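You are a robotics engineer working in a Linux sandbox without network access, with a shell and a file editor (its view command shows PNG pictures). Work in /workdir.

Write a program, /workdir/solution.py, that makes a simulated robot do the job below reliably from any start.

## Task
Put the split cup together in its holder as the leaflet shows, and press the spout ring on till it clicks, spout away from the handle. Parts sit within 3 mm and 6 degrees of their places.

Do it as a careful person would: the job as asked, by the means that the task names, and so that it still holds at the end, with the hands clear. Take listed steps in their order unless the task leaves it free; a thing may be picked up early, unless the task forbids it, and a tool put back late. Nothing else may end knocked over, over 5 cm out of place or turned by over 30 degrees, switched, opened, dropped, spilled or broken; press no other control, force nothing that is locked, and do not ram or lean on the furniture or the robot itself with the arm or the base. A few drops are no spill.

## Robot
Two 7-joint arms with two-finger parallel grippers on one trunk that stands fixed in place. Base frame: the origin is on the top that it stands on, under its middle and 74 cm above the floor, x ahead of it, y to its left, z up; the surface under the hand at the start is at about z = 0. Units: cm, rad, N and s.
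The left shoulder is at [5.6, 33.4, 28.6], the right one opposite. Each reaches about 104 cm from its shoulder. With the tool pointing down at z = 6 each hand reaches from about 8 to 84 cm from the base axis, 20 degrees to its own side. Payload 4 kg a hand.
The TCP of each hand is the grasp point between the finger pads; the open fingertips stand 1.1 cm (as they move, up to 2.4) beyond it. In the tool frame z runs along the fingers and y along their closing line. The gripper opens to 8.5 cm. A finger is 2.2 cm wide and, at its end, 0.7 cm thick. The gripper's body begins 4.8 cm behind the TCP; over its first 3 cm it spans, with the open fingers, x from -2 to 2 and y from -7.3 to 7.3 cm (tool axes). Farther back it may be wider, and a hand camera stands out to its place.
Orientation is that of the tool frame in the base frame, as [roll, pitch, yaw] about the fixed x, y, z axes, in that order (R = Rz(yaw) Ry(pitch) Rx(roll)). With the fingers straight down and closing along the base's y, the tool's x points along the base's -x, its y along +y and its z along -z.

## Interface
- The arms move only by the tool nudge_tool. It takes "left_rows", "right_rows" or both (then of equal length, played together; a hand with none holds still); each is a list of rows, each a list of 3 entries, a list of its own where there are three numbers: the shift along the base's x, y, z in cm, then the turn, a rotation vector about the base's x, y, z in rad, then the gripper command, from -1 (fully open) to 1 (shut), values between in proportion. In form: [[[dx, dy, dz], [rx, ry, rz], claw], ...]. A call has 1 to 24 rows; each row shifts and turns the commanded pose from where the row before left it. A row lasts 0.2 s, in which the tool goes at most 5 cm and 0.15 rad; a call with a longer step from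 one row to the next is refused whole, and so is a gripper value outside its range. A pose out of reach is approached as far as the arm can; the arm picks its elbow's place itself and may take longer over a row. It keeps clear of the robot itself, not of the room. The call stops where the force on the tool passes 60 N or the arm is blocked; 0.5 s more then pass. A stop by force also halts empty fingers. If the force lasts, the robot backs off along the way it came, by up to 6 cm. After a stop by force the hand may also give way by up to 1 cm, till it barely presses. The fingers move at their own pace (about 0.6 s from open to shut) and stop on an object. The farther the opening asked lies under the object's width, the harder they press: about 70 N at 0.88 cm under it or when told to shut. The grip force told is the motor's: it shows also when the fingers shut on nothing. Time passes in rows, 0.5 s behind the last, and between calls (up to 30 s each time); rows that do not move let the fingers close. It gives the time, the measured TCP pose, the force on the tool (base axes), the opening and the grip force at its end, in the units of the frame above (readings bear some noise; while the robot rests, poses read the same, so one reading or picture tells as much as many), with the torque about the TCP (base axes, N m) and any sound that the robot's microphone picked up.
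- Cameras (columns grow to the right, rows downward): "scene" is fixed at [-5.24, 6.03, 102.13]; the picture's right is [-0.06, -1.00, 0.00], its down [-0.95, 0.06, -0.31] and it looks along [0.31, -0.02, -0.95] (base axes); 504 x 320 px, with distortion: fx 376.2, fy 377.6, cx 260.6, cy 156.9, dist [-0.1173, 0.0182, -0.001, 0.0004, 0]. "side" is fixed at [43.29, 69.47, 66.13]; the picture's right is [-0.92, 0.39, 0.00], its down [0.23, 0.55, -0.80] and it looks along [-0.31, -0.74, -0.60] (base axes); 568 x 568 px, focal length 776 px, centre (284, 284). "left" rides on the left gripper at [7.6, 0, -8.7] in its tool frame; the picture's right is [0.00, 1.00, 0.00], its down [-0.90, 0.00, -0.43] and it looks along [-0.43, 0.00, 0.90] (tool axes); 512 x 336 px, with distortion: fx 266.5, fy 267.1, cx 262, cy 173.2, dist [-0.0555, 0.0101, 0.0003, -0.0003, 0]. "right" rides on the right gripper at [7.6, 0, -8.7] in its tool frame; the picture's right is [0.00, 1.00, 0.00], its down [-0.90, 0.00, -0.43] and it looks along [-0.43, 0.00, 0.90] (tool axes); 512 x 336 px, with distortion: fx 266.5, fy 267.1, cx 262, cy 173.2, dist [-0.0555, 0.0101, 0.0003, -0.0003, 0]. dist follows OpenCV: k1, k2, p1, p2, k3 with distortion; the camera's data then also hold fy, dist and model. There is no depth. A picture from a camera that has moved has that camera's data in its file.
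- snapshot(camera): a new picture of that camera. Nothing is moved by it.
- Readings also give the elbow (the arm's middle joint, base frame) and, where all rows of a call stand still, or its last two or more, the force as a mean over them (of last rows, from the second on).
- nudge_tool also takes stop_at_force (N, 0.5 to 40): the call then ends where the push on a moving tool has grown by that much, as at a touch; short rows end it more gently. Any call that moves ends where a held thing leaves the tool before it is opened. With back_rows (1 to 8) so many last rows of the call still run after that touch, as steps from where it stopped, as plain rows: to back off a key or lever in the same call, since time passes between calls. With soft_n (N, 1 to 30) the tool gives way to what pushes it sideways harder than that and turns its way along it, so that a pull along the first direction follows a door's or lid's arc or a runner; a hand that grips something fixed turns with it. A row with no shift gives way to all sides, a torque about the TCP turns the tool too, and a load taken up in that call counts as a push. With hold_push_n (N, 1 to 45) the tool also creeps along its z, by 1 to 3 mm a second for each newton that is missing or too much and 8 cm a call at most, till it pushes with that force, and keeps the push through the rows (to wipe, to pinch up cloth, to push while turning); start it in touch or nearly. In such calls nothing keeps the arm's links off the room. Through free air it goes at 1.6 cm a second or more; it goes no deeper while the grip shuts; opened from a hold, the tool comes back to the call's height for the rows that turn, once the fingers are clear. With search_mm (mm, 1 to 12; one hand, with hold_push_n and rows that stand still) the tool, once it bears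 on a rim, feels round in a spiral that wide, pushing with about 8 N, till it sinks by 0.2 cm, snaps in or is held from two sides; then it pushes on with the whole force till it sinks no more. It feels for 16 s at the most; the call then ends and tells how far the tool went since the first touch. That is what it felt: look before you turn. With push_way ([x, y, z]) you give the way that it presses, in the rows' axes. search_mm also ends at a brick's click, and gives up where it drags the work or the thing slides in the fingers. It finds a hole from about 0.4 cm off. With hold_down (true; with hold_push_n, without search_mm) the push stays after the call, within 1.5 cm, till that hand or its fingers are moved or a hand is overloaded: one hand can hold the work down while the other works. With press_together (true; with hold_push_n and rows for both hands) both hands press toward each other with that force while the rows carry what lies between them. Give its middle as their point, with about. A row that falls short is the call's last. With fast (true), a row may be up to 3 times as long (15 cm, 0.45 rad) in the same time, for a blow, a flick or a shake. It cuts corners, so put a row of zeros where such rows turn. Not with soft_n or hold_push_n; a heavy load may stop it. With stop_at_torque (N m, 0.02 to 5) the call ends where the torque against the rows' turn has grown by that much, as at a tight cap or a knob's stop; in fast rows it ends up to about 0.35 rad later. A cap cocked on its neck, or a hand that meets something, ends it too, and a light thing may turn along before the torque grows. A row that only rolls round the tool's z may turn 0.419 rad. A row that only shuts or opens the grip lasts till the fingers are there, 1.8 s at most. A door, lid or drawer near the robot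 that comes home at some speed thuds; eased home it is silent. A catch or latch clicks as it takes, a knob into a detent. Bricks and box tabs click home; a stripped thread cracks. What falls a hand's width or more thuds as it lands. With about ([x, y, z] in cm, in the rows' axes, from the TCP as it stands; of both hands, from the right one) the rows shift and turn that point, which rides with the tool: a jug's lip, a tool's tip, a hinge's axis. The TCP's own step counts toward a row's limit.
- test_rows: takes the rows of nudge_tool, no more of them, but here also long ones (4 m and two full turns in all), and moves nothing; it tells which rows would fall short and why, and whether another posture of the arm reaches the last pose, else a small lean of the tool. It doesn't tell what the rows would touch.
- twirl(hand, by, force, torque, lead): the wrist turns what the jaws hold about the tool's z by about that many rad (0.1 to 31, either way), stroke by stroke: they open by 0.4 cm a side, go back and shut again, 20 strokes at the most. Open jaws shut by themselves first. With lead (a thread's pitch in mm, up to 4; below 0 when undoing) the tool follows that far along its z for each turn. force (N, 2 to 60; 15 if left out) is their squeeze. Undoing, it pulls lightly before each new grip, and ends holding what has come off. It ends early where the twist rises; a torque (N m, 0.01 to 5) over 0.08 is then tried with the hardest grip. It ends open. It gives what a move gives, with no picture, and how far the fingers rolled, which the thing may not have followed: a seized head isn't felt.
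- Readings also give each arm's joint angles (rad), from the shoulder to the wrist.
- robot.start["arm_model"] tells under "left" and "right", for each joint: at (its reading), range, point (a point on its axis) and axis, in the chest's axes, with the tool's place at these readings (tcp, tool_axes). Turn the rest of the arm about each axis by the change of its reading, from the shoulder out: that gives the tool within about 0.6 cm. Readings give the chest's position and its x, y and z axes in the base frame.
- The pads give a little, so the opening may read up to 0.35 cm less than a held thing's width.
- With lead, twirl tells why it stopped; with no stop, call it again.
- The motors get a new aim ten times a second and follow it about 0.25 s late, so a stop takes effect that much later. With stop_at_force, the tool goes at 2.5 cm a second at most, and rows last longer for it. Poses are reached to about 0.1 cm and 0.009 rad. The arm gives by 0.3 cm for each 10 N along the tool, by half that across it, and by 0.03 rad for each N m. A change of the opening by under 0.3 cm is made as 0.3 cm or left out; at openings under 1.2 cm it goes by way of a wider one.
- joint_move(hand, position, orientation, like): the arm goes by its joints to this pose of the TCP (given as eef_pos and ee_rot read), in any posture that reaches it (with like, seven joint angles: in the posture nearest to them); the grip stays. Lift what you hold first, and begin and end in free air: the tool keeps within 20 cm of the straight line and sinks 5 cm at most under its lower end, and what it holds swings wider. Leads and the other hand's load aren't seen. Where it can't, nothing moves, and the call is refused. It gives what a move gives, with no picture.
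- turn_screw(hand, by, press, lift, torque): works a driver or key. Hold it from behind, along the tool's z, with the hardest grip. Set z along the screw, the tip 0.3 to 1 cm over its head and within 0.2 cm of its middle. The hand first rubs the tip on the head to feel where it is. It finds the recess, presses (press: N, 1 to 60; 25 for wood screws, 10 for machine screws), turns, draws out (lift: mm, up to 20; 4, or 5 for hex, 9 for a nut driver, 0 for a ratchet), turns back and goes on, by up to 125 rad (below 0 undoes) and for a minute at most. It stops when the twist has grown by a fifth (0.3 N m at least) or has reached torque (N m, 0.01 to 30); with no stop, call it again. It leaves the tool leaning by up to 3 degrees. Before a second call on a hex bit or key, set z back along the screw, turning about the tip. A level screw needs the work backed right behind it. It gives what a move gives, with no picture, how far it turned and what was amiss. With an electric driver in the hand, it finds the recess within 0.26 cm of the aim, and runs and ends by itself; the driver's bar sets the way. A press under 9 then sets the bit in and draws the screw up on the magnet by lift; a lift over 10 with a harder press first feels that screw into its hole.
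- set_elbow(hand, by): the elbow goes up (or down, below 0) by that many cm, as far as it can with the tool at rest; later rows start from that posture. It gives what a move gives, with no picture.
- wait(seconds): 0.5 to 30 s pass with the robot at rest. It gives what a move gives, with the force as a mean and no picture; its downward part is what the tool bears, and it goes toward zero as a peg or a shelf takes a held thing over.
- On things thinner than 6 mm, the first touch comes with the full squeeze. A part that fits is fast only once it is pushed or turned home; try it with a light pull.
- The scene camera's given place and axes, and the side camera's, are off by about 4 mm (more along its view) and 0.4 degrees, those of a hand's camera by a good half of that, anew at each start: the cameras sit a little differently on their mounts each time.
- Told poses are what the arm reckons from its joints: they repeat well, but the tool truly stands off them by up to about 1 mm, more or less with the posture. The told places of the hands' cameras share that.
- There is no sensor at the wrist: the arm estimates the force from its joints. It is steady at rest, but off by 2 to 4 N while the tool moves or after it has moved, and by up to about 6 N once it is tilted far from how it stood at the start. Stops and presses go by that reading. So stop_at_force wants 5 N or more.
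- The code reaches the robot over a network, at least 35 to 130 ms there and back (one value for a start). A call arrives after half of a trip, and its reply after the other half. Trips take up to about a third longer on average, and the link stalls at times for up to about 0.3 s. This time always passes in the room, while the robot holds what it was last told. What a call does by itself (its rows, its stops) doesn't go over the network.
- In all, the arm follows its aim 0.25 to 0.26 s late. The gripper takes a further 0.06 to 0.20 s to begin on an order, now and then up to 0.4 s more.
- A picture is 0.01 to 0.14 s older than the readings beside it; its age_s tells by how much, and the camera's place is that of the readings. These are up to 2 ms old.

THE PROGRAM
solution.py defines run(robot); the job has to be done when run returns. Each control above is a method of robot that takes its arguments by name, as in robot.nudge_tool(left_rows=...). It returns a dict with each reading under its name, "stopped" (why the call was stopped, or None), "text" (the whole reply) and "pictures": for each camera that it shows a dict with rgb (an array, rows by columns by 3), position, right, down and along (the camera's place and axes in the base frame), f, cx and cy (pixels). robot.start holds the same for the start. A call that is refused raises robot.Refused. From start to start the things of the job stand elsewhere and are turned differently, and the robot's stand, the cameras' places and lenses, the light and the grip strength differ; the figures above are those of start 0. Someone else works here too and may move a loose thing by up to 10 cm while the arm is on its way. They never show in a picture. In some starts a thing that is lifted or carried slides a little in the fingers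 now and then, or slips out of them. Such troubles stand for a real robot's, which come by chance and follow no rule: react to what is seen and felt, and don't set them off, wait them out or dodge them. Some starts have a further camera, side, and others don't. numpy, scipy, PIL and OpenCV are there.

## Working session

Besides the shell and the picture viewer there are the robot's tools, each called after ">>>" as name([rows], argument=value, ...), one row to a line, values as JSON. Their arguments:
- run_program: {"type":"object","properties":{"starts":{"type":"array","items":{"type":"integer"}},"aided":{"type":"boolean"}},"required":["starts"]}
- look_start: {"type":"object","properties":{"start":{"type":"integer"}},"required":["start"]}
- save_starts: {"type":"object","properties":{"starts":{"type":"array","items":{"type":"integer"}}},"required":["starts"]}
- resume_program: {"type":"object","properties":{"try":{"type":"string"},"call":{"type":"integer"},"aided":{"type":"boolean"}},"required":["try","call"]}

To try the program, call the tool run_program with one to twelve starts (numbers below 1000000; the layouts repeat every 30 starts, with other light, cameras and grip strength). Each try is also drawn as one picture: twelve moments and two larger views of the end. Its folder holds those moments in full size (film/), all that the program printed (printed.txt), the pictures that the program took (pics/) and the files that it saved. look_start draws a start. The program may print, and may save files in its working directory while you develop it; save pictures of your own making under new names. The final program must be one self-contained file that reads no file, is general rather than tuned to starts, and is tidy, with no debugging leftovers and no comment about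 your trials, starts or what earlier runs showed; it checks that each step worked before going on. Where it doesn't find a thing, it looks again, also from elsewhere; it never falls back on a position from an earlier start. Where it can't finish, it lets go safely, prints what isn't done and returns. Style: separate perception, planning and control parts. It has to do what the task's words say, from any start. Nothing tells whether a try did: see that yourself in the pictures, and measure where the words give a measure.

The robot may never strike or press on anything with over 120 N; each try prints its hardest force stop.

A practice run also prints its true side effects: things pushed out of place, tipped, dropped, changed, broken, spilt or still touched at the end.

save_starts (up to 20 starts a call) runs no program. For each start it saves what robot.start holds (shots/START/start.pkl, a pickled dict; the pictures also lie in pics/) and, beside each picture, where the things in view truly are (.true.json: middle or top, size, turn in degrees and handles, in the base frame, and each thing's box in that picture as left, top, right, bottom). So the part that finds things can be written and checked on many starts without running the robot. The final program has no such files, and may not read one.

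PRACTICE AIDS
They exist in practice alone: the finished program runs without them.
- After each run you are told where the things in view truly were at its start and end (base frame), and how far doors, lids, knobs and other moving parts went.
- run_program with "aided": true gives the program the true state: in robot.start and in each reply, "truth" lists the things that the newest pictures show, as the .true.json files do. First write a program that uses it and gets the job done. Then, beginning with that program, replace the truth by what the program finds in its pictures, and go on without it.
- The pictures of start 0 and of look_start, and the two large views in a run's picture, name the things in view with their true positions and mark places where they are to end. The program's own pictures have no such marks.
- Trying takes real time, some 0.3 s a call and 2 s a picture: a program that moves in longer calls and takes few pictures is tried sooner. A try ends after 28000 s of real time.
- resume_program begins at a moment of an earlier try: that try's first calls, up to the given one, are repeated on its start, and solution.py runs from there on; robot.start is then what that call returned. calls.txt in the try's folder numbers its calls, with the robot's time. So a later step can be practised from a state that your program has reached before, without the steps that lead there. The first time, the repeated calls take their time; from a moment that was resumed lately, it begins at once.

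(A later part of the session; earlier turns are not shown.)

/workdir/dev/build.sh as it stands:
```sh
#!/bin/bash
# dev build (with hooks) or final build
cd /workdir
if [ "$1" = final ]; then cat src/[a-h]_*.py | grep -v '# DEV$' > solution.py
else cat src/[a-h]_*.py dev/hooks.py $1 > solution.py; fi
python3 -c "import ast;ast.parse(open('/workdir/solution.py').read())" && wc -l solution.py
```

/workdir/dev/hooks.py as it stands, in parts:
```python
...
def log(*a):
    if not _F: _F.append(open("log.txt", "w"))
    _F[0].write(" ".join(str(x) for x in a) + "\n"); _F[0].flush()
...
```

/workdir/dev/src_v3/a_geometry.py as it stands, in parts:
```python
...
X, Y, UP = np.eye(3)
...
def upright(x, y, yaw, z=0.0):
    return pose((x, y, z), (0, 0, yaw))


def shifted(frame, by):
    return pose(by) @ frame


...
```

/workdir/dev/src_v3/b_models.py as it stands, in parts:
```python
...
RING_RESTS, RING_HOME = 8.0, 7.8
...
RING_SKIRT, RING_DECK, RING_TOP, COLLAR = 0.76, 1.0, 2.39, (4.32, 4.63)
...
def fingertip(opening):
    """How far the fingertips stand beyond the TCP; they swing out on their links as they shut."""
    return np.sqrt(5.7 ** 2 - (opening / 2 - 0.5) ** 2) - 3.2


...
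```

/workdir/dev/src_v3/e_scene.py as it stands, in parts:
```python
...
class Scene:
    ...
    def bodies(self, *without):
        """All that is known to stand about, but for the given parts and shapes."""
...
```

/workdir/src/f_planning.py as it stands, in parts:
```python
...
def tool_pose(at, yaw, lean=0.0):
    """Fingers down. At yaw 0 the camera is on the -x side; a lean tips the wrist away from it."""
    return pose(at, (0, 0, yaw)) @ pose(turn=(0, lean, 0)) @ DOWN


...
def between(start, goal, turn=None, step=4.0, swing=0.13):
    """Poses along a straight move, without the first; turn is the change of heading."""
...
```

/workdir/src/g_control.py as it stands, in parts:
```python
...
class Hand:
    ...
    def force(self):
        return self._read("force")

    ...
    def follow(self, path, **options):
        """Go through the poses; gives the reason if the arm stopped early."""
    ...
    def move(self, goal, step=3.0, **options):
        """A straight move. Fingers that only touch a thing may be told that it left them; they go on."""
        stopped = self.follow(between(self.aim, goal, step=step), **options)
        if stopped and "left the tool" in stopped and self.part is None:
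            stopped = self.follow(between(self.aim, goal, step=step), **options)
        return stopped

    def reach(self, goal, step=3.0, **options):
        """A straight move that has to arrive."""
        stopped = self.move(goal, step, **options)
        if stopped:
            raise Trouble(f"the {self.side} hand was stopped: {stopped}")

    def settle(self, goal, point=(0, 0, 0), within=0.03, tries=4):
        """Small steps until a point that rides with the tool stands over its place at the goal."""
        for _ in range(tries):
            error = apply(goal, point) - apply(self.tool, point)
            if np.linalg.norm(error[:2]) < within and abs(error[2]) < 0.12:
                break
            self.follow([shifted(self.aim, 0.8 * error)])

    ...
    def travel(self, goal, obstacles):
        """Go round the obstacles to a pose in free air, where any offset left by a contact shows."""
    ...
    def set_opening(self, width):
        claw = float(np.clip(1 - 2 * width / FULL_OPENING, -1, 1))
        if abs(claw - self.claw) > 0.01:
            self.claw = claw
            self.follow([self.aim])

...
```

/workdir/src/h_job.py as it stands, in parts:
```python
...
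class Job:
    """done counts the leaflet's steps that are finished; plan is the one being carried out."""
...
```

>>> resume_program(try="021_start73", call=403, aided=true)

```text
start 73: the program ran to its end; ended at 720 s after 15 calls; force stops 0; side effects: none; picture: runs/022_start73/film.png
truly, at the start (base frame, cm): medium divider middle [24.3, 26.4, 5.4], turned 141.0 degrees; narrow divider middle [19.3, 30.5, 5.4], turned 141.0 degrees; wide divider middle [26.7, 24.4, 5.4], turned 141.0 degrees; medium divider middle [29.2, 22.4, 5.4], turned 141.0 degrees; narrow divider middle [21.8, 28.4, 5.4], turned 141.0 degrees; cup handle middle [12.9, 0.7, 2.4], turned 179.0 degrees; spout ring middle [33.7, -22.4, 1.2], turned -2.0 degrees; split cup middle [30.0, 4.4, 4.6], turned -180.0 degrees; cup leaflet middle [50.9, 15.1, 13.3], turned -99.0 degrees; divider rack middle [24.3, 26.4, 1.3], turned -129.0 degrees
truly, at the end (base frame, cm): medium divider middle [28.5, 5.0, 5.8], turned 179.0 degrees; narrow divider middle [27.0, 5.0, 5.8], turned -1.0 degrees; wide divider middle [30.1, 5.0, 5.8], turned 179.0 degrees; medium divider middle [31.5, 4.9, 5.8], turned 179.0 degrees; narrow divider middle [33.1, 4.9, 5.8], turned -1.0 degrees; cup handle middle [29.9, -2.3, 5.2], turned 178.0 degrees; spout ring middle [30.0, 5.8, 9.1], turned -180.0 degrees; split cup middle [30.0, 4.4, 4.6], turned 179.0 degrees; cup leaflet middle [50.9, 15.1, 13.3], turned -99.0 degrees; divider rack middle [24.3, 26.4, 1.3], turned -129.0 degrees
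[('medium divider', [28.5, 5.0, 5.8]), ('narrow divider', [27.0, 5.0, 5.8]), ('wide divider', [30.0, 5.0, 5.8]), ('medium divider', [31.5, 5.0, 5.8]), ('narrow divider', [33.0, 4.9, 5.8]), ('cup handle', [29.9, -2.3, 5.2]), ('spout ring', [30.0, 5.8, 9.1]), ('divider rack', [24.3, 26.4, 1.3]), ('cup leaflet', [50.9, 15.1, 13.3])]
snapped False
```

```bash
cd /workdir; sed -E 's/ q\[[^]]*\] e\[[^]]*\]//' runs/022_start73/log.txt | cut -c1-250; cat dev/e4.py | head -60; ls runs/022_start73/pics; tail -5 runs/021_start62/printed.txt
```

```text
   #1 t697.0 left n1 d[0. 0. 0.] g1.00  -> [34.99, 41.98, 38.01] [-3.142, -0.004, 0.0] F[2.2, -2.5, -0.3] T[0.47, 0.38, 0.07] w0.0 
   #3 t701.6 left n19 d[ -4.93 -41.44 -21.15] g1.00  -> [30.04, 0.48, 16.81] [3.141, 0.003, -1.568] F[1.1, 1.4, 1.7] T[-0.09, 0.12, -0.03] w0.0 
   #4 t703.5 left n4 d[ 0.   0.  -3.2] g1.00 {'stop_at_force': 12} -> [30.04, 0.52, 13.61] [-3.14, 0.002, -1.568] F[-0.3, 0.6, 1.8] T[0.08, -0.1, 0.1] w0.0 
   #5 t707.0 left n16 d[ 0.   0.  -1.6] g1.00 {'stop_at_force': 6} -> [30.08, 0.47, 12.65] [-3.14, 0.002, -1.568] F[0.7, 0.1, 1.9] T[0.0, 0.11, 0.07] w0.0 ["stopped in row 14 (left hand): the force on the tool changed by as much as was asked; the com
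   #6 t708.2 left n3 d[ 0.   0.  -0.3] g1.00  -> [30.12, 0.42, 12.61] [-3.138, 0.002, -1.567] F[0.5, 0.4, 7.4] T[0.04, 0.16, 0.09] w0.0 
   #7 t709.4 left n3 d[ 0.   0.  -0.3] g1.00  -> [30.1, 0.36, 12.53] [-3.136, 0.0, -1.569] F[-0.6, -0.5, 12.3] T[0.08, 0.22, 0.09] w0.0 
   #8 t710.6 left n3 d[ 0.   0.  -0.3] g1.00  -> [30.1, 0.37, 12.52] [-3.136, -0.002, -1.569] F[-1.0, 0.5, 18.3] T[0.11, 0.31, 0.13] w0.0 
   #9 t711.9 left n3 d[ 0.   0.  -0.3] g1.00  -> [30.11, 0.36, 12.51] [-3.135, -0.002, -1.569] F[-2.0, 2.1, 25.5] T[0.18, 0.33, 0.13] w0.0 
   #10 t713.1 left n3 d[ 0.   0.  -0.3] g1.00  -> [30.11, 0.36, 12.49] [-3.131, 0.0, -1.569] F[-1.5, 3.9, 31.4] T[0.23, 0.32, 0.11] w0.0 
   #11 t714.3 left n3 d[ 0.   0.  -0.3] g1.00  -> [30.13, 0.32, 12.49] [-3.131, 0.0, -1.569] F[-2.4, 5.0, 38.0] T[0.23, 0.28, 0.12] w0.0 
   #12 t715.5 left n3 d[ 0.   0.  -0.3] g1.00  -> [30.15, 0.29, 12.49] [-3.13, -0.002, -1.567] F[-2.8, 6.0, 42.1] T[0.25, 0.31, 0.13] w0.0 
   #13 t718.0 left n9 d[-0.02  0.07  8.32] g1.00  -> [30.06, 0.6, 18.82] [-3.14, 0.0, -1.576] F[0.5, -0.8, -0.8] T[0.2, 0.02, 0.03] w0.0 
   #14 t719.6 left n1 d[0. 0. 0.] g-1.00  -> [30.06, 0.6, 18.79] [-3.14, 0.002, -1.576] F[0.4, -0.8, -0.5] T[0.2, 0.02, 0.03] w8.53 
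   #15 snapshot {'camera': 'left'} pic 1

class Part:
    def __init__(s,shape,colour,where): s.shape,s.colour,s.where=shape,colour,where
def from_truth(truth):
    out={'parts':[]}
    for t in truth:
        c=t['centre']; a=np.radians(t['yaw']); n=t['name']
        if 'leaflet' in n: out['leaflet']=upright(c[0],c[1],a+np.pi/2)@pose((-9.65,0,0))
        elif 'split' in n: out['cup']=upright(c[0],c[1]+0.6,0)
        elif 'rack' in n: out['rack']=upright(c[0],c[1],a+np.pi/2)
        elif 'handle' in n: out['handle']=Part(HANDLE,'teal',upright(c[0],c[1],a))
        elif 'ring' in n: out['ring']=Part(RING,'teal',upright(c[0],c[1],a)@pose((0,0.8,0)))
        else:
            col={'wide':'yellow','medium':'pink','narrow':'blue'}[n.split()[0]]
            out['parts'].append(Part(DIVIDERS[col],col,upright(c[0],c[1],wrap(2*a)/2,0.6)))
    return out
def run(robot):
    link=Link(robot); L=Hand(link,'left'); R=Hand(link,'right')
    W=from_truth(robot.start['truth']); 
    def obstacles(skip=()):
        o=[(LEAFLET,W['leaflet']),(MAST,np.eye(4)),(HOLDER,W['cup']),(CUP,W['cup']),(RACK,W['rack'])]
        return o+[(p.shape,p.where) for p in W['parts']+[W['handle'],W['ring']] if p not in skip and p.where is not None]
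    for h in (L,R): h.move(shifted(h.tool,UP*max(0,38-h.tool[2,3])))
    L.travel(tool_pose((31,22,38),0,0.35),obstacles()) if 0 else None
    L.travel(tool_pose((24,24,38),np.pi,0.2),obstacles()); L.look()
    R.travel(tool_pose((24,-24,38),np.pi,0.2),obstacles()); R.look()
    R.travel(tool_pose((28,-42,32),np.pi),obstacles())
    def calibrate(h):
        views=[]
        mid=-np.pi/2 if h.side=='right' else np.pi/2
        for yaw in (mid-1.3,mid,mid+1.3) if h.side=='right' else (0.3,mid+0.3,np.pi):
            t=W['cup']@tool_pose((0,0,20),yaw)
            h.travel(t,obstacles()); views.append(h.look())
        cup=W['cup']
        items=[(m,v) for v in views for m in (Outline(HOLDER,'wood',obstacles()[3:]),Rim())]
        def place(x):
            c=cup@upright(*x[:3]); M=pose(x[3:6],x[6:9])
            return [(c,v.told@M) for v in views for _ in (0,1)]
        f=Fit(items,place,[1,1,.1,.25,.25,.35,.005,.005,.005],reaches=(12,8,5,3,2,2))
        h.mount=pose(f.x[3:6],f.x[6:9]); h.cup=f.places[0][0]
        print('CAL',h.side,vec(h.cup),vec(h.mount),f.support.round(2))
    def refit(h,p,spread):
        v=h.look(); w=p.where
        f=Fit([(Outline(p.shape,p.colour,obstacles([p])[2:]),v)],lambda x:[(w@pose(x[:3],x[3:]),v.camera)],spread)
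        p.where=f.places[0][0]; print('REFIT',p.colour,vec(p.where),f.x,f.support,f.count,f.doubt)
    def pick(h,p,G,opening,spread):
        h.set_opening(opening)
        h.travel(shifted(p.where@G,UP*10),obstacles()); refit(h,p,spread)
        h.move(shifted(p.where@G,UP*3.5)); refit(h,p,spread)
        h.move(shifted(p.where@G,UP*0.3),1.0,stop_at_force=10); h.settle(p.where@G,0.08,2)
        h.set_opening(0); h.part=p; h.held=inverse(h.tool)@p.where; p.where=None
    def aim(h,spread):
        v=h.look(); H=h.held; cup=h.cup; p=h.part
        pivot=pose((0,0,fingertip(h.opening)-0.6))
        others=obstacles()[3:]+[(p.shape,h.tool@H)]
        def place(x):
            c=cup@pose(x[:3],x[3:6]); return [(c,v.camera),(c,v.camera),(v.tool@pivot@pose(x[6:9],x[9:])@inverse(pivot)@H,v.camera)]
        f=Fit([(Outline(HOLDER,'wood',others),v),(Rim(others[1:]),v),(Outline(p.shape,p.colour),v)],place,[.08,.08,.08,.002,.002,.004]+spread)
        h.held=inverse(v.tool)@f.places[2][0]
        print('AIM',vec(inverse(f.places[0][0])@f.places[2][0]),'x',f.x,f.support.round(2),f.count,f.doubt)
464_left.json
464_left.png
The cup is assembled.
```

```bash
cd /workdir; cat > dev/e11.py <<'EOF'
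def run(robot):
    job = Job(robot); sc = job.scene
    sc.cup = upright(30.05, 5.05, 0)
    hand = job.hands['left']
    first = True
    for w, off, step in ((8.5, 0, .35), (8.5, 0, .35), (8.5, 0.15, .35), (8.5, -0.15, .35), (8.5, 0, 1.6), (8.3, 0, 1.6), (8.3, 0, .35)):
        log("CASE", w, off, step)
        hand.set_opening(w)
        tool = sc.cup @ tool_pose((off, 0, RING_RESTS + RING_TOP + fingertip(w)), np.pi / 2)
        if first: hand.travel(shifted(tool, 4 * UP), sc.bodies())
        hand.reach(shifted(tool, 0.8 * UP), 1.0, stop_at_force=12)
        hand.settle(shifted(tool, 0.8 * UP), within=0.06, tries=2)
        hand.move(shifted(hand.aim, -1.6 * UP), 0.1, stop_at_force=6)
        for _ in range(7 if step < 1 else 1):
            if (first and job.link.snapped) or hand.follow(between(hand.aim, shifted(hand.aim, -step * UP), step=0.2)) or hand.force[2] > 42: break
        first = False
        hand.reach(shifted(tool, 3 * UP), 1.0)
    print('snapped', job.link.snapped)
EOF
dev/build.sh dev/e11.py
```

```text
2064 solution.py
```

>>> resume_program(try="021_start73", call=403)

```text
start 73: the program ran to its end; ended at 783 s after 57 calls; force stops 0; side effects: none; picture: runs/023_start73/film.png
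truly, at the start (base frame, cm): medium divider middle [24.3, 26.4, 5.4], turned 141.0 degrees; narrow divider middle [19.3, 30.5, 5.4], turned 141.0 degrees; wide divider middle [26.7, 24.4, 5.4], turned 141.0 degrees; medium divider middle [29.2, 22.4, 5.4], turned 141.0 degrees; narrow divider middle [21.8, 28.4, 5.4], turned 141.0 degrees; cup handle middle [12.9, 0.7, 2.4], turned 179.0 degrees; spout ring middle [33.7, -22.4, 1.2], turned -2.0 degrees; split cup middle [30.0, 4.4, 4.6], turned -180.0 degrees; cup leaflet middle [50.9, 15.1, 13.3], turned -99.0 degrees; divider rack middle [24.3, 26.4, 1.3], turned -129.0 degrees
truly, at the end (base frame, cm): medium divider middle [28.5, 4.9, 5.8], turned 180.0 degrees; narrow divider middle [26.9, 4.9, 5.8], turned 0.0 degrees; wide divider middle [30.0, 4.9, 5.8], turned 180.0 degrees; medium divider middle [31.5, 4.9, 5.8], turned 180.0 degrees; narrow divider middle [33.0, 4.9, 5.8], turned 0.0 degrees; cup handle middle [29.9, -2.3, 5.2], turned 180.0 degrees; spout ring middle [30.0, 5.8, 9.0], turned -180.0 degrees; split cup middle [30.0, 4.4, 4.6], turned 180.0 degrees; cup leaflet middle [50.9, 15.1, 13.3], turned -99.0 degrees; divider rack middle [24.3, 26.4, 1.3], turned -129.0 degrees
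snapped True
```

```bash
cd /workdir; sed -E 's/ q\[[^]]*\] e\[[^]]*\]//' runs/023_start73/log.txt | cut -c1-230
```

```text
CASE 8.5 0 0.35
   #2 t700.2 left n19 d[ -4.94 -36.93 -22.54] g-1.00  -> [30.05, 5.04, 15.38] [3.14, 0.009, -1.573] F[0.7, -0.3, 1.3] T[0.18, 0.12, 0.08] w8.53 
   #3 t702.1 left n4 d[ 0.   0.  -3.2] g-1.00 {'stop_at_force': 12} -> [30.07, 5.05, 12.2] [3.14, 0.007, -1.571] F[0.3, 2.0, 2.3] T[-0.1, 0.07, 0.01] w8.53 
   #4 t705.4 left n16 d[ 0.   0.  -1.6] g-1.00 {'stop_at_force': 6} -> [30.08, 5.03, 11.35] [3.14, 0.007, -1.571] F[-0.1, 1.5, 3.2] T[-0.05, 0.07, 0.14] w8.53 ["stopped in row 13 (left hand): the force on the tool changed by as mu
   #5 t706.4 left n2 d[ 0.    0.   -0.35] g-1.00  -> [30.08, 5.02, 11.33] [3.14, 0.005, -1.571] F[-0.7, 1.1, 8.7] T[-0.05, 0.15, 0.13] w8.55 
   #6 t707.4 left n2 d[ 0.    0.   -0.35] g-1.00  -> [30.09, 5.01, 11.3] [3.14, 0.003, -1.573] F[-1.9, 2.9, 18.6] T[-0.02, 0.25, 0.12] w8.55 
   #7 t708.4 left n2 d[ 0.    0.   -0.35] g-1.00  -> [30.12, 5.0, 11.3] [3.14, 0.003, -1.573] F[-2.9, 4.6, 25.9] T[-0.01, 0.32, 0.12] w8.55 
   #8 t709.4 left n2 d[ 0.    0.   -0.35] g-1.00  -> [30.12, 5.0, 11.29] [3.14, 0.003, -1.573] F[-3.9, 6.0, 33.0] T[0.03, 0.37, 0.11] w8.55 
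   #9 t710.5 left n2 d[ 0.    0.   -0.35] g-1.00  -> [30.11, 5.03, 11.16] [3.138, 0.003, -1.573] F[-4.2, 8.0, 40.6] T[-0.03, 0.49, 0.07] w8.55 ['heard: snap']
   #10 t712.1 left n5 d[-0.03  0.02  4.88] g-1.00  -> [30.02, 5.1, 14.51] [-3.137, 0.0, -1.571] F[0.0, 0.2, 0.2] T[0.1, 0.02, 0.08] w8.53 
CASE 8.5 0 0.35
   #11 t713.6 left n3 d[ 0.   0.  -2.2] g-1.00 {'stop_at_force': 12} -> [29.92, 5.07, 12.3] [-3.137, 0.002, -1.573] F[1.4, 0.1, 2.4] T[0.19, 0.17, 0.11] w8.53 
   #12 t714.4 left n1 d[ 0.1  -0.02 -0.01] g-1.00  -> [30.07, 5.08, 12.32] [-3.137, 0.0, -1.571] F[0.7, 0.4, 1.8] T[0.1, 0.13, 0.13] w8.53 
   #13 t718.0 left n16 d[ 0.   0.  -1.6] g-1.00 {'stop_at_force': 6} -> [30.13, 5.08, 11.25] [3.14, 0.0, -1.572] F[0.5, -0.7, 2.4] T[0.22, 0.06, 0.12] w8.53 ["stopped in row 15 (left hand): the force on the tool changed by as much
   #14 t719.0 left n2 d[ 0.    0.   -0.35] g-1.00  -> [30.13, 5.08, 11.23] [3.14, 0.0, -1.572] F[-0.4, 0.6, 8.5] T[0.24, 0.18, 0.11] w8.55 
   #15 t720.0 left n2 d[ 0.    0.   -0.35] g-1.00  -> [30.13, 5.08, 11.21] [3.14, 0.0, -1.572] F[-1.7, 2.7, 18.5] T[0.28, 0.29, 0.11] w8.55 
   #16 t721.0 left n2 d[ 0.    0.   -0.35] g-1.00  -> [30.16, 5.09, 11.16] [3.138, 0.0, -1.572] F[-2.4, 4.2, 25.7] T[0.31, 0.38, 0.08] w8.55 
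   #17 t722.0 left n2 d[ 0.    0.   -0.35] g-1.00  -> [30.18, 5.09, 11.15] [3.138, 0.0, -1.572] F[-3.3, 5.7, 33.2] T[0.32, 0.46, 0.08] w8.55 
   #18 t723.1 left n2 d[ 0.    0.   -0.35] g-1.00  -> [30.19, 5.08, 11.14] [3.136, -0.002, -1.574] F[-4.5, 7.7, 42.8] T[0.36, 0.55, 0.07] w8.55 
   #19 t724.7 left n5 d[-0.08 -0.03  4.98] g-1.00  -> [29.98, 4.96, 14.52] [-3.14, 0.0, -1.573] F[0.5, -0.4, -1.0] T[0.23, 0.06, 0.05] w8.53 
CASE 8.5 0.15 0.35
   #20 t726.2 left n3 d[ 0.15  0.   -2.2 ] g-1.00 {'stop_at_force': 12} -> [30.11, 4.99, 12.31] [3.142, 0.002, -1.573] F[0.7, -1.4, 2.6] T[0.29, 0.17, 0.08] w8.53 
   #21 t727.0 left n1 d[ 0.07  0.05 -0.02] g-1.00  -> [30.22, 5.03, 12.3] [-3.14, 0.0, -1.573] F[0.3, -0.9, 2.0] T[0.22, 0.12, 0.06] w8.53 
   #22 t730.5 left n16 d[ 0.   0.  -1.6] g-1.00 {'stop_at_force': 6} -> [30.24, 5.07, 11.24] [3.14, 0.0, -1.573] F[0.7, -1.3, 3.0] T[0.36, 0.14, 0.13] w8.53 ["stopped in row 15 (left hand): the force on the tool changed by as much
   #23 t731.6 left n2 d[ 0.    0.   -0.35] g-1.00  -> [30.23, 5.06, 11.22] [3.14, 0.0, -1.573] F[0.0, 0.0, 8.9] T[0.37, 0.3, 0.09] w8.55 
   #24 t732.6 left n2 d[ 0.    0.   -0.35] g-1.00  -> [30.23, 5.06, 11.19] [3.138, 0.0, -1.573] F[-1.3, 1.8, 18.3] T[0.41, 0.41, 0.08] w8.55 
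   #25 t733.6 left n2 d[ 0.    0.   -0.35] g-1.00  -> [30.24, 5.06, 11.16] [3.136, 0.0, -1.573] F[-2.0, 3.5, 25.7] T[0.44, 0.5, 0.07] w8.55 
   #26 t734.6 left n2 d[ 0.    0.   -0.35] g-1.00  -> [30.27, 5.05, 11.15] [3.134, -0.002, -1.573] F[-2.7, 5.1, 33.2] T[0.44, 0.6, 0.06] w8.55 
   #27 t735.7 left n2 d[ 0.    0.   -0.35] g-1.00  -> [30.28, 5.04, 11.14] [3.135, -0.002, -1.574] F[-4.0, 7.0, 42.9] T[0.47, 0.7, 0.05] w8.55 
   #28 t737.3 left n5 d[-0.04 -0.02  4.99] g-1.00  -> [30.15, 5.05, 14.51] [-3.138, -0.002, -1.564] F[1.5, -1.0, -0.8] T[0.27, 0.24, 0.07] w8.53 
CASE 8.5 -0.15 0.35
   #29 t738.8 left n3 d[-0.3  0.  -2.2] g-1.00 {'stop_at_force': 12} -> [29.83, 5.01, 12.29] [-3.14, 0.0, -1.564] F[0.9, -0.7, 3.2] T[0.15, 0.05, 0.0] w8.53 
   #30 t739.6 left n1 d[ 0.06  0.03 -0.01] g-1.00  -> [29.94, 5.04, 12.26] [-3.14, 0.0, -1.564] F[0.6, -0.3, 2.6] T[0.12, 0.02, 0.01] w8.53 
   #31 t743.1 left n16 d[ 0.   0.  -1.6] g-1.00 {'stop_at_force': 6} -> [29.92, 5.13, 11.24] [-3.141, 0.0, -1.564] F[1.0, 0.3, 3.1] T[0.09, 0.23, 0.12] w8.53 ["stopped in row 15 (left hand): the force on the tool changed by as muc
   #32 t744.2 left n2 d[ 0.    0.   -0.35] g-1.00  -> [29.92, 5.13, 11.22] [-3.14, 0.0, -1.566] F[0.1, 1.4, 9.2] T[0.11, 0.3, 0.1] w8.55 
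   #33 t745.2 left n2 d[ 0.    0.   -0.35] g-1.00  -> [29.93, 5.13, 11.2] [-3.14, -0.002, -1.566] F[-1.2, 3.5, 19.1] T[0.16, 0.4, 0.11] w8.55 
   #34 t746.2 left n2 d[ 0.    0.   -0.35] g-1.00  -> [29.94, 5.12, 11.19] [-3.14, -0.002, -1.566] F[-2.3, 4.9, 26.4] T[0.18, 0.45, 0.1] w8.55 
   #35 t747.2 left n2 d[ 0.    0.   -0.35] g-1.00  -> [29.96, 5.1, 11.18] [3.142, -0.002, -1.566] F[-3.1, 6.4, 33.7] T[0.21, 0.52, 0.1] w8.55 
   #36 t748.3 left n2 d[ 0.    0.   -0.35] g-1.00  -> [29.97, 5.1, 11.17] [3.141, -0.004, -1.566] F[-4.4, 8.6, 43.5] T[0.21, 0.61, 0.09] w8.55 
   #37 t749.9 left n5 d[-0.02 -0.08  4.99] g-1.00  -> [29.93, 4.96, 14.52] [-3.138, -0.004, -1.574] F[0.3, -0.9, -1.2] T[0.28, 0.09, 0.04] w8.53 
CASE 8.5 0 1.6
   #38 t751.4 left n3 d[ 0.15  0.   -2.2 ] g-1.00 {'stop_at_force': 12} -> [30.09, 4.97, 12.21] [-3.14, -0.002, -1.574] F[0.8, -1.2, 1.9] T[0.33, 0.17, 0.06] w8.53 
   #39 t752.2 left n1 d[-0.03  0.06  0.06] g-1.00  -> [30.07, 4.99, 12.35] [-3.138, -0.002, -1.574] F[1.1, -1.4, 0.9] T[0.36, 0.23, 0.04] w8.53 
   #40 t753.0 left n1 d[-0.02  0.05 -0.05] g-1.00  -> [30.08, 5.11, 12.31] [-3.138, -0.002, -1.574] F[0.6, -1.6, 0.4] T[0.4, 0.17, 0.06] w8.53 
   #41 t756.2 left n16 d[ 0.   0.  -1.6] g-1.00 {'stop_at_force': 6} -> [30.04, 5.12, 11.24] [-3.14, -0.002, -1.574] F[0.6, 0.0, 3.3] T[0.15, 0.15, 0.15] w8.53 ["stopped in row 13 (left hand): the force on the tool changed by as m
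   #42 t758.4 left n8 d[ 0.   0.  -1.6] g-1.00  -> [30.06, 5.11, 11.17] [3.14, -0.003, -1.575] F[-3.5, 7.5, 39.0] T[0.25, 0.61, 0.1] w8.55 
   #43 t760.0 left n5 d[ 0.01 -0.07  4.84] g-1.00  -> [30.0, 5.08, 14.51] [-3.138, -0.004, -1.574] F[-0.4, -2.0, -0.8] T[0.31, -0.03, 0.1] w8.53 
CASE 8.3 0 1.6
   #44 t760.9 left n1 d[0. 0. 0.] g-0.95  -> [29.99, 5.07, 14.47] [-3.138, -0.002, -1.574] F[-0.4, -2.0, -0.9] T[0.31, -0.03, 0.1] w8.53 
   #45 t762.3 left n3 d[ 0.    0.   -2.11] g-0.95 {'stop_at_force': 12} -> [30.03, 5.07, 12.43] [-3.14, -0.002, -1.574] F[-0.4, -0.5, 1.3] T[0.26, -0.05, 0.13] w8.53 
   #46 t766.1 left n16 d[ 0.   0.  -1.6] g-0.95 {'stop_at_force': 6} -> [30.0, 5.06, 11.34] [3.14, -0.002, -1.574] F[-0.5, 0.7, 4.1] T[0.14, 0.09, 0.04] w8.24 ["stopped in row 16 (left hand): the force on the tool changed by as mu
   #47 t769.0 left n8 d[ 0.   0.  -1.6] g-0.95  -> [29.88, 5.03, 10.98] [3.131, -0.002, -1.58] F[-6.8, 5.9, 35.9] T[0.32, 0.72, -0.15] w8.76 
   #48 t770.1 left n5 d[ 0.05 -0.01  4.83] g-0.95  -> [30.1, 5.08, 12.79] [-3.136, -0.002, -1.569] F[-0.5, -0.7, -1.2] T[0.11, -0.09, 0.0] w8.32 ['stopped in row 4 (left hand): the held thing left the tool; the commanded pose is n
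   #49 t771.1 left n2 d[-0.05 -0.03  1.78] g-0.95  -> [30.04, 5.04, 14.59] [-3.136, -0.002, -1.571] F[0.5, -0.8, -1.4] T[0.16, 0.18, 0.1] w8.32 
CASE 8.3 0 0.35
   #50 t772.6 left n3 d[ 0.   0.  -2.2] g-0.95 {'stop_at_force': 12} -> [29.98, 5.05, 12.4] [-3.138, 0.0, -1.571] F[0.3, 0.1, 1.4] T[0.08, 0.06, 0.08] w8.32 
   #51 t773.5 left n1 d[ 0.06  0.   -0.03] g-0.95  -> [30.09, 5.07, 12.31] [-3.138, 0.0, -1.569] F[-0.4, 0.0, 0.7] T[0.08, -0.07, 0.06] w8.32 
   #52 t777.0 left n16 d[ 0.   0.  -1.6] g-0.95 {'stop_at_force': 6} -> [30.08, 5.05, 11.3] [3.142, 0.0, -1.571] F[0.7, -0.9, 2.4] T[0.37, 0.12, 0.13] w8.32 ["stopped in row 14 (left hand): the force on the tool changed by as much
   #53 t778.0 left n2 d[ 0.    0.   -0.35] g-0.95  -> [30.08, 5.05, 11.27] [3.142, 0.0, -1.571] F[-0.3, 0.4, 8.8] T[0.39, 0.18, 0.14] w8.35 
   #54 t779.8 left n2 d[ 0.    0.   -0.35] g-0.95  -> [30.1, 5.05, 11.27] [3.14, -0.002, -1.571] F[-1.8, 2.3, 17.8] T[0.41, 0.25, 0.11] w8.32 
   #55 t781.4 left n2 d[ 0.    0.   -0.35] g-0.95  -> [30.19, 5.0, 11.43] [3.14, -0.002, -1.571] F[-0.8, 1.8, 9.3] T[0.27, 0.23, -0.06] w7.92 ['stopped in row 2 (left hand): the held thing left the tool; the commanded pose is now 
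   #56 t782.3 left n4 d[-0.14  0.05  3.14] g-0.95  -> [30.06, 5.05, 12.82] [3.14, -0.002, -1.571] F[0.5, -1.6, -1.8] T[0.42, 0.06, 0.05] w8.24 ['stopped in row 3 (left hand): the held thing left the tool; the commanded pose is now
   #57 t783.4 left n2 d[-0.01  0.    1.75] g-0.95  -> [30.0, 5.04, 14.58] [3.14, -0.002, -1.571] F[0.2, -1.1, -0.4] T[0.26, 0.02, 0.02] w8.24 
```

```bash
cd /workdir; cat src/d_finding.py
```

```text
# --- Finding things anywhere on the table. ---------------------------------------------

TABLE_LOW, TABLE_HIGH = np.array([-12.0, -68.0]), np.array([72.0, 68.0])

# How far a thing's shift and turn may be from what is expected.
ON_TABLE = (1.0, 1.0, 0.05, 1e-3, 1e-3, 0.15)
IN_RACK = (0.3, 0.3, 0.05, 0.02, 0.02, 0.05)
ASKEW = (0.3, 0.3, 0.15, 0.03, 0.03, 0.06)
IN_CUP = (0.1, 0.1, 0.1, 0.004, 0.004, 0.03)

# Coloured spots of the leaflet's print: along its y, and up the sheet.
LEAFLET_SPOTS = {"teal": [(12.7, 10.4), (12.7, 8.8), (11.2, 13.4), (5.3, 7.5), (7.3, 9.0), (-4.3, 7.1),
                          (-1.2, 8.3), (-7.2, 8.6), (-9.1, 8.9), (-11.3, 6.6), (-17.4, 6.6), (-14.4, 3.8),
                          (-14.4, 9.4)],
                 "yellow": [(6.0, 21.2), (4.2, 22.3)], "pink": [(-4.0, 21.5), (-6.0, 22.0)],
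                 "blue": [(-14.2, 21.8), (-15.6, 20.6)]}


def leaflet_match(views, places, blur):
    """How well the print is seen for each (x, y, yaw) of the leaflet."""
    cos, sin = np.cos(places[:, 2:]), np.sin(places[:, 2:])
    total = np.zeros(len(places))
    for colour, spots in LEAFLET_SPOTS.items():
        x, y, z = np.array([LEAFLET_SLOPE * up + (0, along, 0) for along, up in spots]).T
        points = np.stack([places[:, :1] + cos * x - sin * y, places[:, 1:2] + sin * x + cos * y,
                           z + 0 * cos], -1)
        for view in views:
            spread = blur * view.focal[0] / view.camera[2, 3]
            seen = np.sqrt(cv2.GaussianBlur(view.colour(colour), (0, 0), spread).clip(0))
            pixels = view.project(points)
            total += np.sum((sample(seen, pixels) - 0.2) * view.inside(pixels), 1)
    return total


def find_leaflet(views):
    def best_of(xs, ys, yaws, blur):
        places = np.stack(np.meshgrid(xs, ys, yaws), -1).reshape(-1, 3)
        match = leaflet_match(views, places, blur)
        return places[match.argmax()], match.max()

    (x, y, yaw), _ = best_of(np.arange(20, 70, 1.4), np.arange(-35, 35, 1.4), np.arange(-0.6, 0.61, 0.1), 0.8)
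    steps = np.linspace(-1, 1, 11)
    (x, y, yaw), match = best_of(x + 1.5 * steps, y + 1.5 * steps, yaw + 0.12 * steps, 0.35)
    return upright(x, y, yaw) if match > 5 else None


def patches(view, colour, height, least_area, others):
    """Patches of a colour over the table: middle point, pixels a cm and half size in pixels."""
    _, _, stats, _ = cv2.connectedComponentsWithStats(
        cv2.morphologyEx((view.colour(colour) > 0.5).astype(np.uint8), cv2.MORPH_CLOSE, np.ones((3, 3))))
    if len(stats) < 2:
        return []
    halves = stats[1:, 2:4] / 2
    points, depths = view.on_level(stats[1:, :2] + halves - 0.5, height)
    scales = view.focal[0] / depths
    keep = (stats[1:, 4] / scales ** 2 > least_area) & view.unhidden(points, others)
    keep &= np.all((points[:, :2] > TABLE_LOW) & (points[:, :2] < TABLE_HIGH), 1)
    return list(zip(points[keep], scales[keep], halves[keep]))


def slide_outline(view, shape, frame, tint, scale, half):
    """The best level shift of a placed shape's outline over a colour map, and its contrast."""
    points, _, out = shape.outline(apply(inverse(frame), view.camera[:3, 3]), 1 / view.focal[0])
    middle = apply(frame, shape.middle)
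    centre = view.project(middle)
    offset = max(0.28, 1.4 / scale)
    inner, outer = (view.project(apply(frame, points + side * offset * out)) - centre for side in (-1, 1))
    if len(points) < 10 or np.abs(outer).max() > 300:
        return 0.0, frame
    radius = np.abs(np.vstack([inner, outer])).max(0).astype(int) + 2
    kernel = np.zeros(2 * radius[::-1] + 1, np.float32)
    for pixels, sign in ((inner, 1), (outer, -1)):
        np.add.at(kernel, tuple((pixels + radius).round().astype(int).T[::-1]), sign / len(points))
    play = (np.abs(half - radius) + 1.5 * scale).astype(int)
    window = cv2.getRectSubPix(tint, tuple(2 * (radius + play) + 1), tuple(centre))
    _, contrast, _, best = cv2.minMaxLoc(cv2.matchTemplate(window, kernel, cv2.TM_CCORR))
    found, _ = view.on_level(centre + best - play, middle[2])
    return contrast, shifted(frame, found[0] - middle)


def guess_poses(view, shape, colour, rests, others, near=None):
    """(contrast, pose) guesses for a shape that rests in one of these poses, shifted over the table."""
    guesses = []
    middle = shape.middle
    least_area = 0.07 * np.prod(np.sort(shape.high - shape.low)[1:])
    for point, scale, half in patches(view, colour, apply(rests[0], middle)[2], least_area, others):
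        if near is not None and np.linalg.norm(point[:2] - near[:2]) > 16:
            continue
        tint = cv2.GaussianBlur(view.colour(colour), (0, 0), max(0.6, 0.15 * scale))
        for rest in rests:
            frame = shifted(rest, (point - apply(rest, middle)) * (1, 1, 0))
            guesses.append(slide_outline(view, shape, frame, tint, scale, half))
    return guesses


def turned(rest, span=2 * np.pi, step=0.175):
    count = int(round(span / step))
    return [upright(0, 0, span * n / count) @ rest for n in range(count)]


def best_distinct(rated, count, alike):
    """The best (merit, pose) pairs, leaving out those that are like a better one."""
    kept = []
    for merit, frame in sorted(rated, key=lambda pair: -pair[0]):
        if len(kept) < count and not any(alike(frame, other) for _, other in kept):
            kept.append((merit, frame))
    return kept


def fit_pose(models, views, frame, spread=ON_TABLE, reaches=(5, 3, 2)):
    """Shift and turn a thing to fit the views: the share of its edges found, and its pose."""
    items = [(model, view) for model in models for view in views]

    def place(x):
        moved = nudged(frame, x)
        return [(moved, view.camera) for _, view in items]

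    fit = Fit(items, place, spread, reaches)
    return fit.count.sum() / max(fit.expected.sum(), 40), fit.places[0][0]


def find_resting(views, shape, colour, rests, others, near=None):
    """(merit, pose) pairs for a shape on the table, the best first."""
    guesses = [guess for view in views for guess in guess_poses(view, shape, colour, rests, others, near)]
    guesses = best_distinct([guess for guess in guesses if guess[0] > 0.2], 8,
                            lambda a, b: np.all(np.less(gap_between(a, b), (2, 0.4))))
    fits = [fit_pose([Outline(shape, colour, others)], views, frame) for _, frame in guesses]
    return best_distinct(fits, 3, lambda a, b: gap_between(a, b)[0] < 1.5)


def spout_aligned(views, ring, others):
    """The ring's pose turned about its axis to where the views show the spout, if they do."""
    probes = [(x, y, 2.0) for x, y in ((-0.7, -6.1), (0.7, -6.1), (-0.6, -6.7), (0.6, -6.7),
                                       (-1.8, -6.2), (1.8, -6.2), (-1.45, -6.9), (1.45, -6.9))]
    frames = [ring @ turn for turn in turned(np.eye(4), step=0.035)]
    points = np.vstack([apply(frame, probes) for frame in frames])
    contrast = np.zeros(len(frames))
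    for view in views:
        pixels = view.project(points)
        seen = view.inside(pixels) & view.unhidden(points, others, RING.colour)
        tints = (sample(view.colour(RING.colour), pixels[None])[0] - 0.5) * seen
        contrast += tints.reshape(-1, 8) @ np.repeat([0.25, -0.25], 4)
    contrast = gaussian_filter(contrast, 1.0, mode="wrap")
    log("SPOUT", round(contrast.max(), 2), "at", np.degrees(wrap(0.035 * contrast.argmax())).round(), "here", round(contrast[0], 2))  # DEV
    return frames[contrast.argmax()] if contrast.max() > 0.55 else ring


def fit_part(kind, views, frame, spread, others):
    """The share of a part's edges that the views show near this pose, and its exact pose."""
    model = Outline(kind.shape, kind.colour, others)
    merit, frame = fit_pose([model], views, frame, spread, (8, 5, 3, 2, 2))
    if kind is RING:
        merit, frame = fit_pose([model], views, spout_aligned(views, frame, others), spread, (4, 3, 2))
    return merit, frame


def find_cup(views, others):
    """The cup's pose: its holder gives the place, the block under its rail the direction."""
    found = []
    for _, holder in find_resting(views, HOLDER, "wood", turned(np.eye(4), np.pi / 2), others):
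        models = [Outline(HOLDER, "wood", others + [Body(CUP, holder)]), Rim()]
        fits = [fit_pose(models, [view], holder, (1, 1, 0.3, 1e-4, 1e-4, 0.15)) for view in views]
        found.append((np.mean(sorted(merit for merit, _ in fits)[-2:]), holder))
    merit, holder = max(found, key=lambda pair: pair[0], default=(0, None))
    if merit < 0.5:
        return None

    def wood_at_block(cup):
        points = apply(cup, [(x, -5.95, RAIL_FOOT) for x in (-0.7, 0, 0.7)])
        shares = [sample(view.colour("wood"), view.project(points)[None]).mean() for view in views
                  if view.inside(view.project(points)).all()
                  and view.unhidden(points, [Body(CUP_WALL, cup)]).all()]
        return np.mean(shares) if shares else 0.5

    return min((holder @ quarter for quarter in turned(np.eye(4), step=np.pi / 2)), key=wood_at_block)


def find_rack(views, others, near=None):
    found = find_resting(views, RACK, "wood", turned(np.eye(4), np.pi), others, near)
    return found[0][1] if found and found[0][0] > 0.3 else None


def find_racked(views, rack, kind):
    """(merit, pose) pairs for dividers of this kind in the rack's slots, the best first."""
    model = Outline(kind.shape, kind.colour, [Body(RACK, rack)])
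    spread = (0.2, 0.2, 0.03, 0.01, 0.01, 0.02)
    fits = [fit_pose([model], views, rack @ pose((x, 0, RACK_FLOOR)), spread, (4, 2)) for x in RACK_SLOTS]
    return sorted(fits, key=lambda pair: -pair[0])


def calibrate(views, cup, others):
    """From views round the cup: the cup's pose and the camera's mount, or None if they do not fit."""
    models = [Outline(HOLDER, "wood", others + [Body(CUP, cup)]), Rim(others)]
    items = [(model, view) for view in views for model in models]

    def place(x):
        moved, mount = cup @ upright(*x[:3]), pose(x[3:6], x[6:])
        return [(moved, view.told @ mount) for _, view in items]

    fit = Fit(items, place, (1, 1, 0.1, 0.25, 0.25, 0.35, 0.005, 0.005, 0.005), (12, 8, 5, 3, 2, 2))
    if np.sum(fit.support[::2] > 0.6) < 2:
        return None
    return fit.places[0][0], pose(fit.x[3:6], fit.x[6:])


# --- Finding a part that has fallen and may lie any way round. -------------------------

CELL = 0.45


def traces(views, colour, others):
    """Points on the table where a colour shows that no known thing accounts for, the clearest first."""
    sightings = []
    for view in views:
        pixels = np.argwhere(view.colour(colour) > 0.5)[:, ::-1]
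        if len(pixels) == 0:
            continue
        points, depths = view.on_level(pixels, 0)
        known = [body for body in others if body.colour == colour or body.shape is LEAFLET]
        keep = np.all((points[:, :2] > TABLE_LOW) & (points[:, :2] < TABLE_HIGH), 1)
        keep[keep] = view.unhidden(points[keep], known)
        areas = np.zeros(view.image.shape[:2], np.float32)
        areas[tuple(pixels[keep].T[::-1])] = (depths[keep] / view.focal[0]) ** 2
        solid = cv2.morphologyEx((areas > 0).astype(np.uint8), cv2.MORPH_OPEN, np.ones((4, 4)))
        count, labels, stats, middles = cv2.connectedComponentsWithStats(solid)
        for n in range(1, count):
            patch = areas[labels == n]
            compact = min(1.0, 4 * len(patch) / stats[n, 2:4].max() ** 2)
            sightings.append((view.on_level(middles[n], 2.0)[0][0], min(patch.sum() * compact, 30)))
    found = []
    while sightings:
        points, weights = map(np.array, zip(*sightings))
        close = np.linalg.norm(points[:, None] - points, axis=2) < 5
        group = close[np.argmax(close @ weights ** 2)]
        if weights[group].max() > 2:
            found.append(np.average(points[group], 0, weights[group] ** 2))
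        sightings = [sighting for sighting, used in zip(sightings, group) if not used]
    return found


def colour_field(views, colour, corner, counts, others):
    """For each cell of a grid, how well the views that see it agree that it has the colour."""
    points = corner + CELL * np.indices(counts).reshape(3, -1).T
    agree, looks = np.full(len(points), 0.35), np.full(len(points), 0.5)
    for view in views:
        pixels = view.project(points)
        seen = view.inside(pixels)
        seen[seen] = view.unhidden(points[seen], others, colour)
        agree[seen] += map_coordinates(view.colour(colour), pixels[seen].T[::-1], order=1)
        looks += seen
    return ((agree / looks) ** 3 * (points[:, 2] > -0.3)).reshape(counts)


def search_field(field, corner, shape):
    """(merit, pose) pairs for a shape in a colour field: the best of many random poses, improved."""
    random = np.random.default_rng(0)
    cloud = random.uniform(shape.low - 0.9, shape.high + 0.9, (5000, 3))
    distance = shape.distance(cloud)
    inner, outer = cloud[distance < 0][:70], cloud[(distance > 0.5) & (distance < 0.9)][:70]
    probes = np.vstack([inner, outer]) - shape.middle
    weights = np.concatenate([np.full(len(inner), 1 / len(inner)), np.full(len(outer), -0.6 / len(outer))])

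    def merits(grid, middles, turns):
        cells = (middles[:, :, None] + turns.as_matrix() @ probes.T - corner[:, None]) / CELL
        return map_coordinates(grid, cells.transpose(1, 0, 2), order=1) @ weights

    odds = gaussian_filter(field ** 2, 0.3 * shape.radius / CELL).ravel() ** 2 + 1e-12
    cells = np.unravel_index(random.choice(len(odds), 20000, p=odds / odds.sum()), field.shape)
    middles, turns = corner + CELL * np.transpose(cells), Rotation.from_quat(random.normal(size=(20000, 4)))
    soft = gaussian_filter(field, 1.0)
    best = np.argsort(-merits(soft, middles, turns))[:200]
    for stride in np.geomspace(0.9, 0.12, 16):
        parents = np.repeat(best, 14)
        strides = stride * (np.arange(len(parents)) % 14 > 0)[:, None]
        middles = middles[parents] + 0.6 * strides * random.normal(size=(len(parents), 3))
        turns = Rotation.from_rotvec(strides / shape.radius * random.normal(size=(len(parents), 3))) * turns[parents]
        rated = merits(soft if stride > 0.5 else field, middles, turns)
        best = rated.reshape(-1, 14).argmax(1) + 14 * np.arange(len(best))
    return [(rated[n], pose(middles[n], turns[n].as_rotvec()) @ pose(-shape.middle)) for n in best]


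def find_fallen(views, kind, point, others):
    """The pose that best fits the views for a part near a point."""
    half = kind.shape.radius + 4.5
    corner = np.array([point[0] - half, point[1] - half, -CELL])
    counts = (np.array([2 * half, 2 * half, 16]) / CELL).astype(int)
    found = search_field(colour_field(views, kind.colour, corner, counts, others), corner, kind.shape)
    guesses = best_distinct(found, 8, lambda a, b: kind.apart(a, b) < 1.5)
    model, rated = Outline(kind.shape, kind.colour, others), []
    for _, guess in guesses:
        def place(x):
            return [(guess @ nudged(pose(kind.shape.middle), x) @ pose(-kind.shape.middle), view.camera)
                    for view in views]

        fit = Fit([(model, view) for view in views], place, (0.6, 0.6, 0.6, 0.15, 0.15, 0.15), (8, 6, 4, 3, 2))
        rated.append((fit.count.sum() - 0.4 * fit.expected.sum(), fit.places[0][0]))
    log("FALLEN", kind.name, [round(a) for a, _ in rated])  # DEV
    return max(rated, key=lambda pair: pair[0])[1]


def settled(kind, frame):
    """The pose set down flat on the table, or None if it is far from any way of resting there."""
    for down in kind.downs:
        turn = turn_onto(frame[:3, :3] @ unit(down), -UP)
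        if np.linalg.norm(turn) < 0.1 and kind.shape.underside(frame) < 0.5:
            middle = pose(apply(frame, kind.shape.middle))
            return kind.shape.raised(middle @ pose(turn=turn) @ inverse(middle) @ frame, 0)
    return None
```

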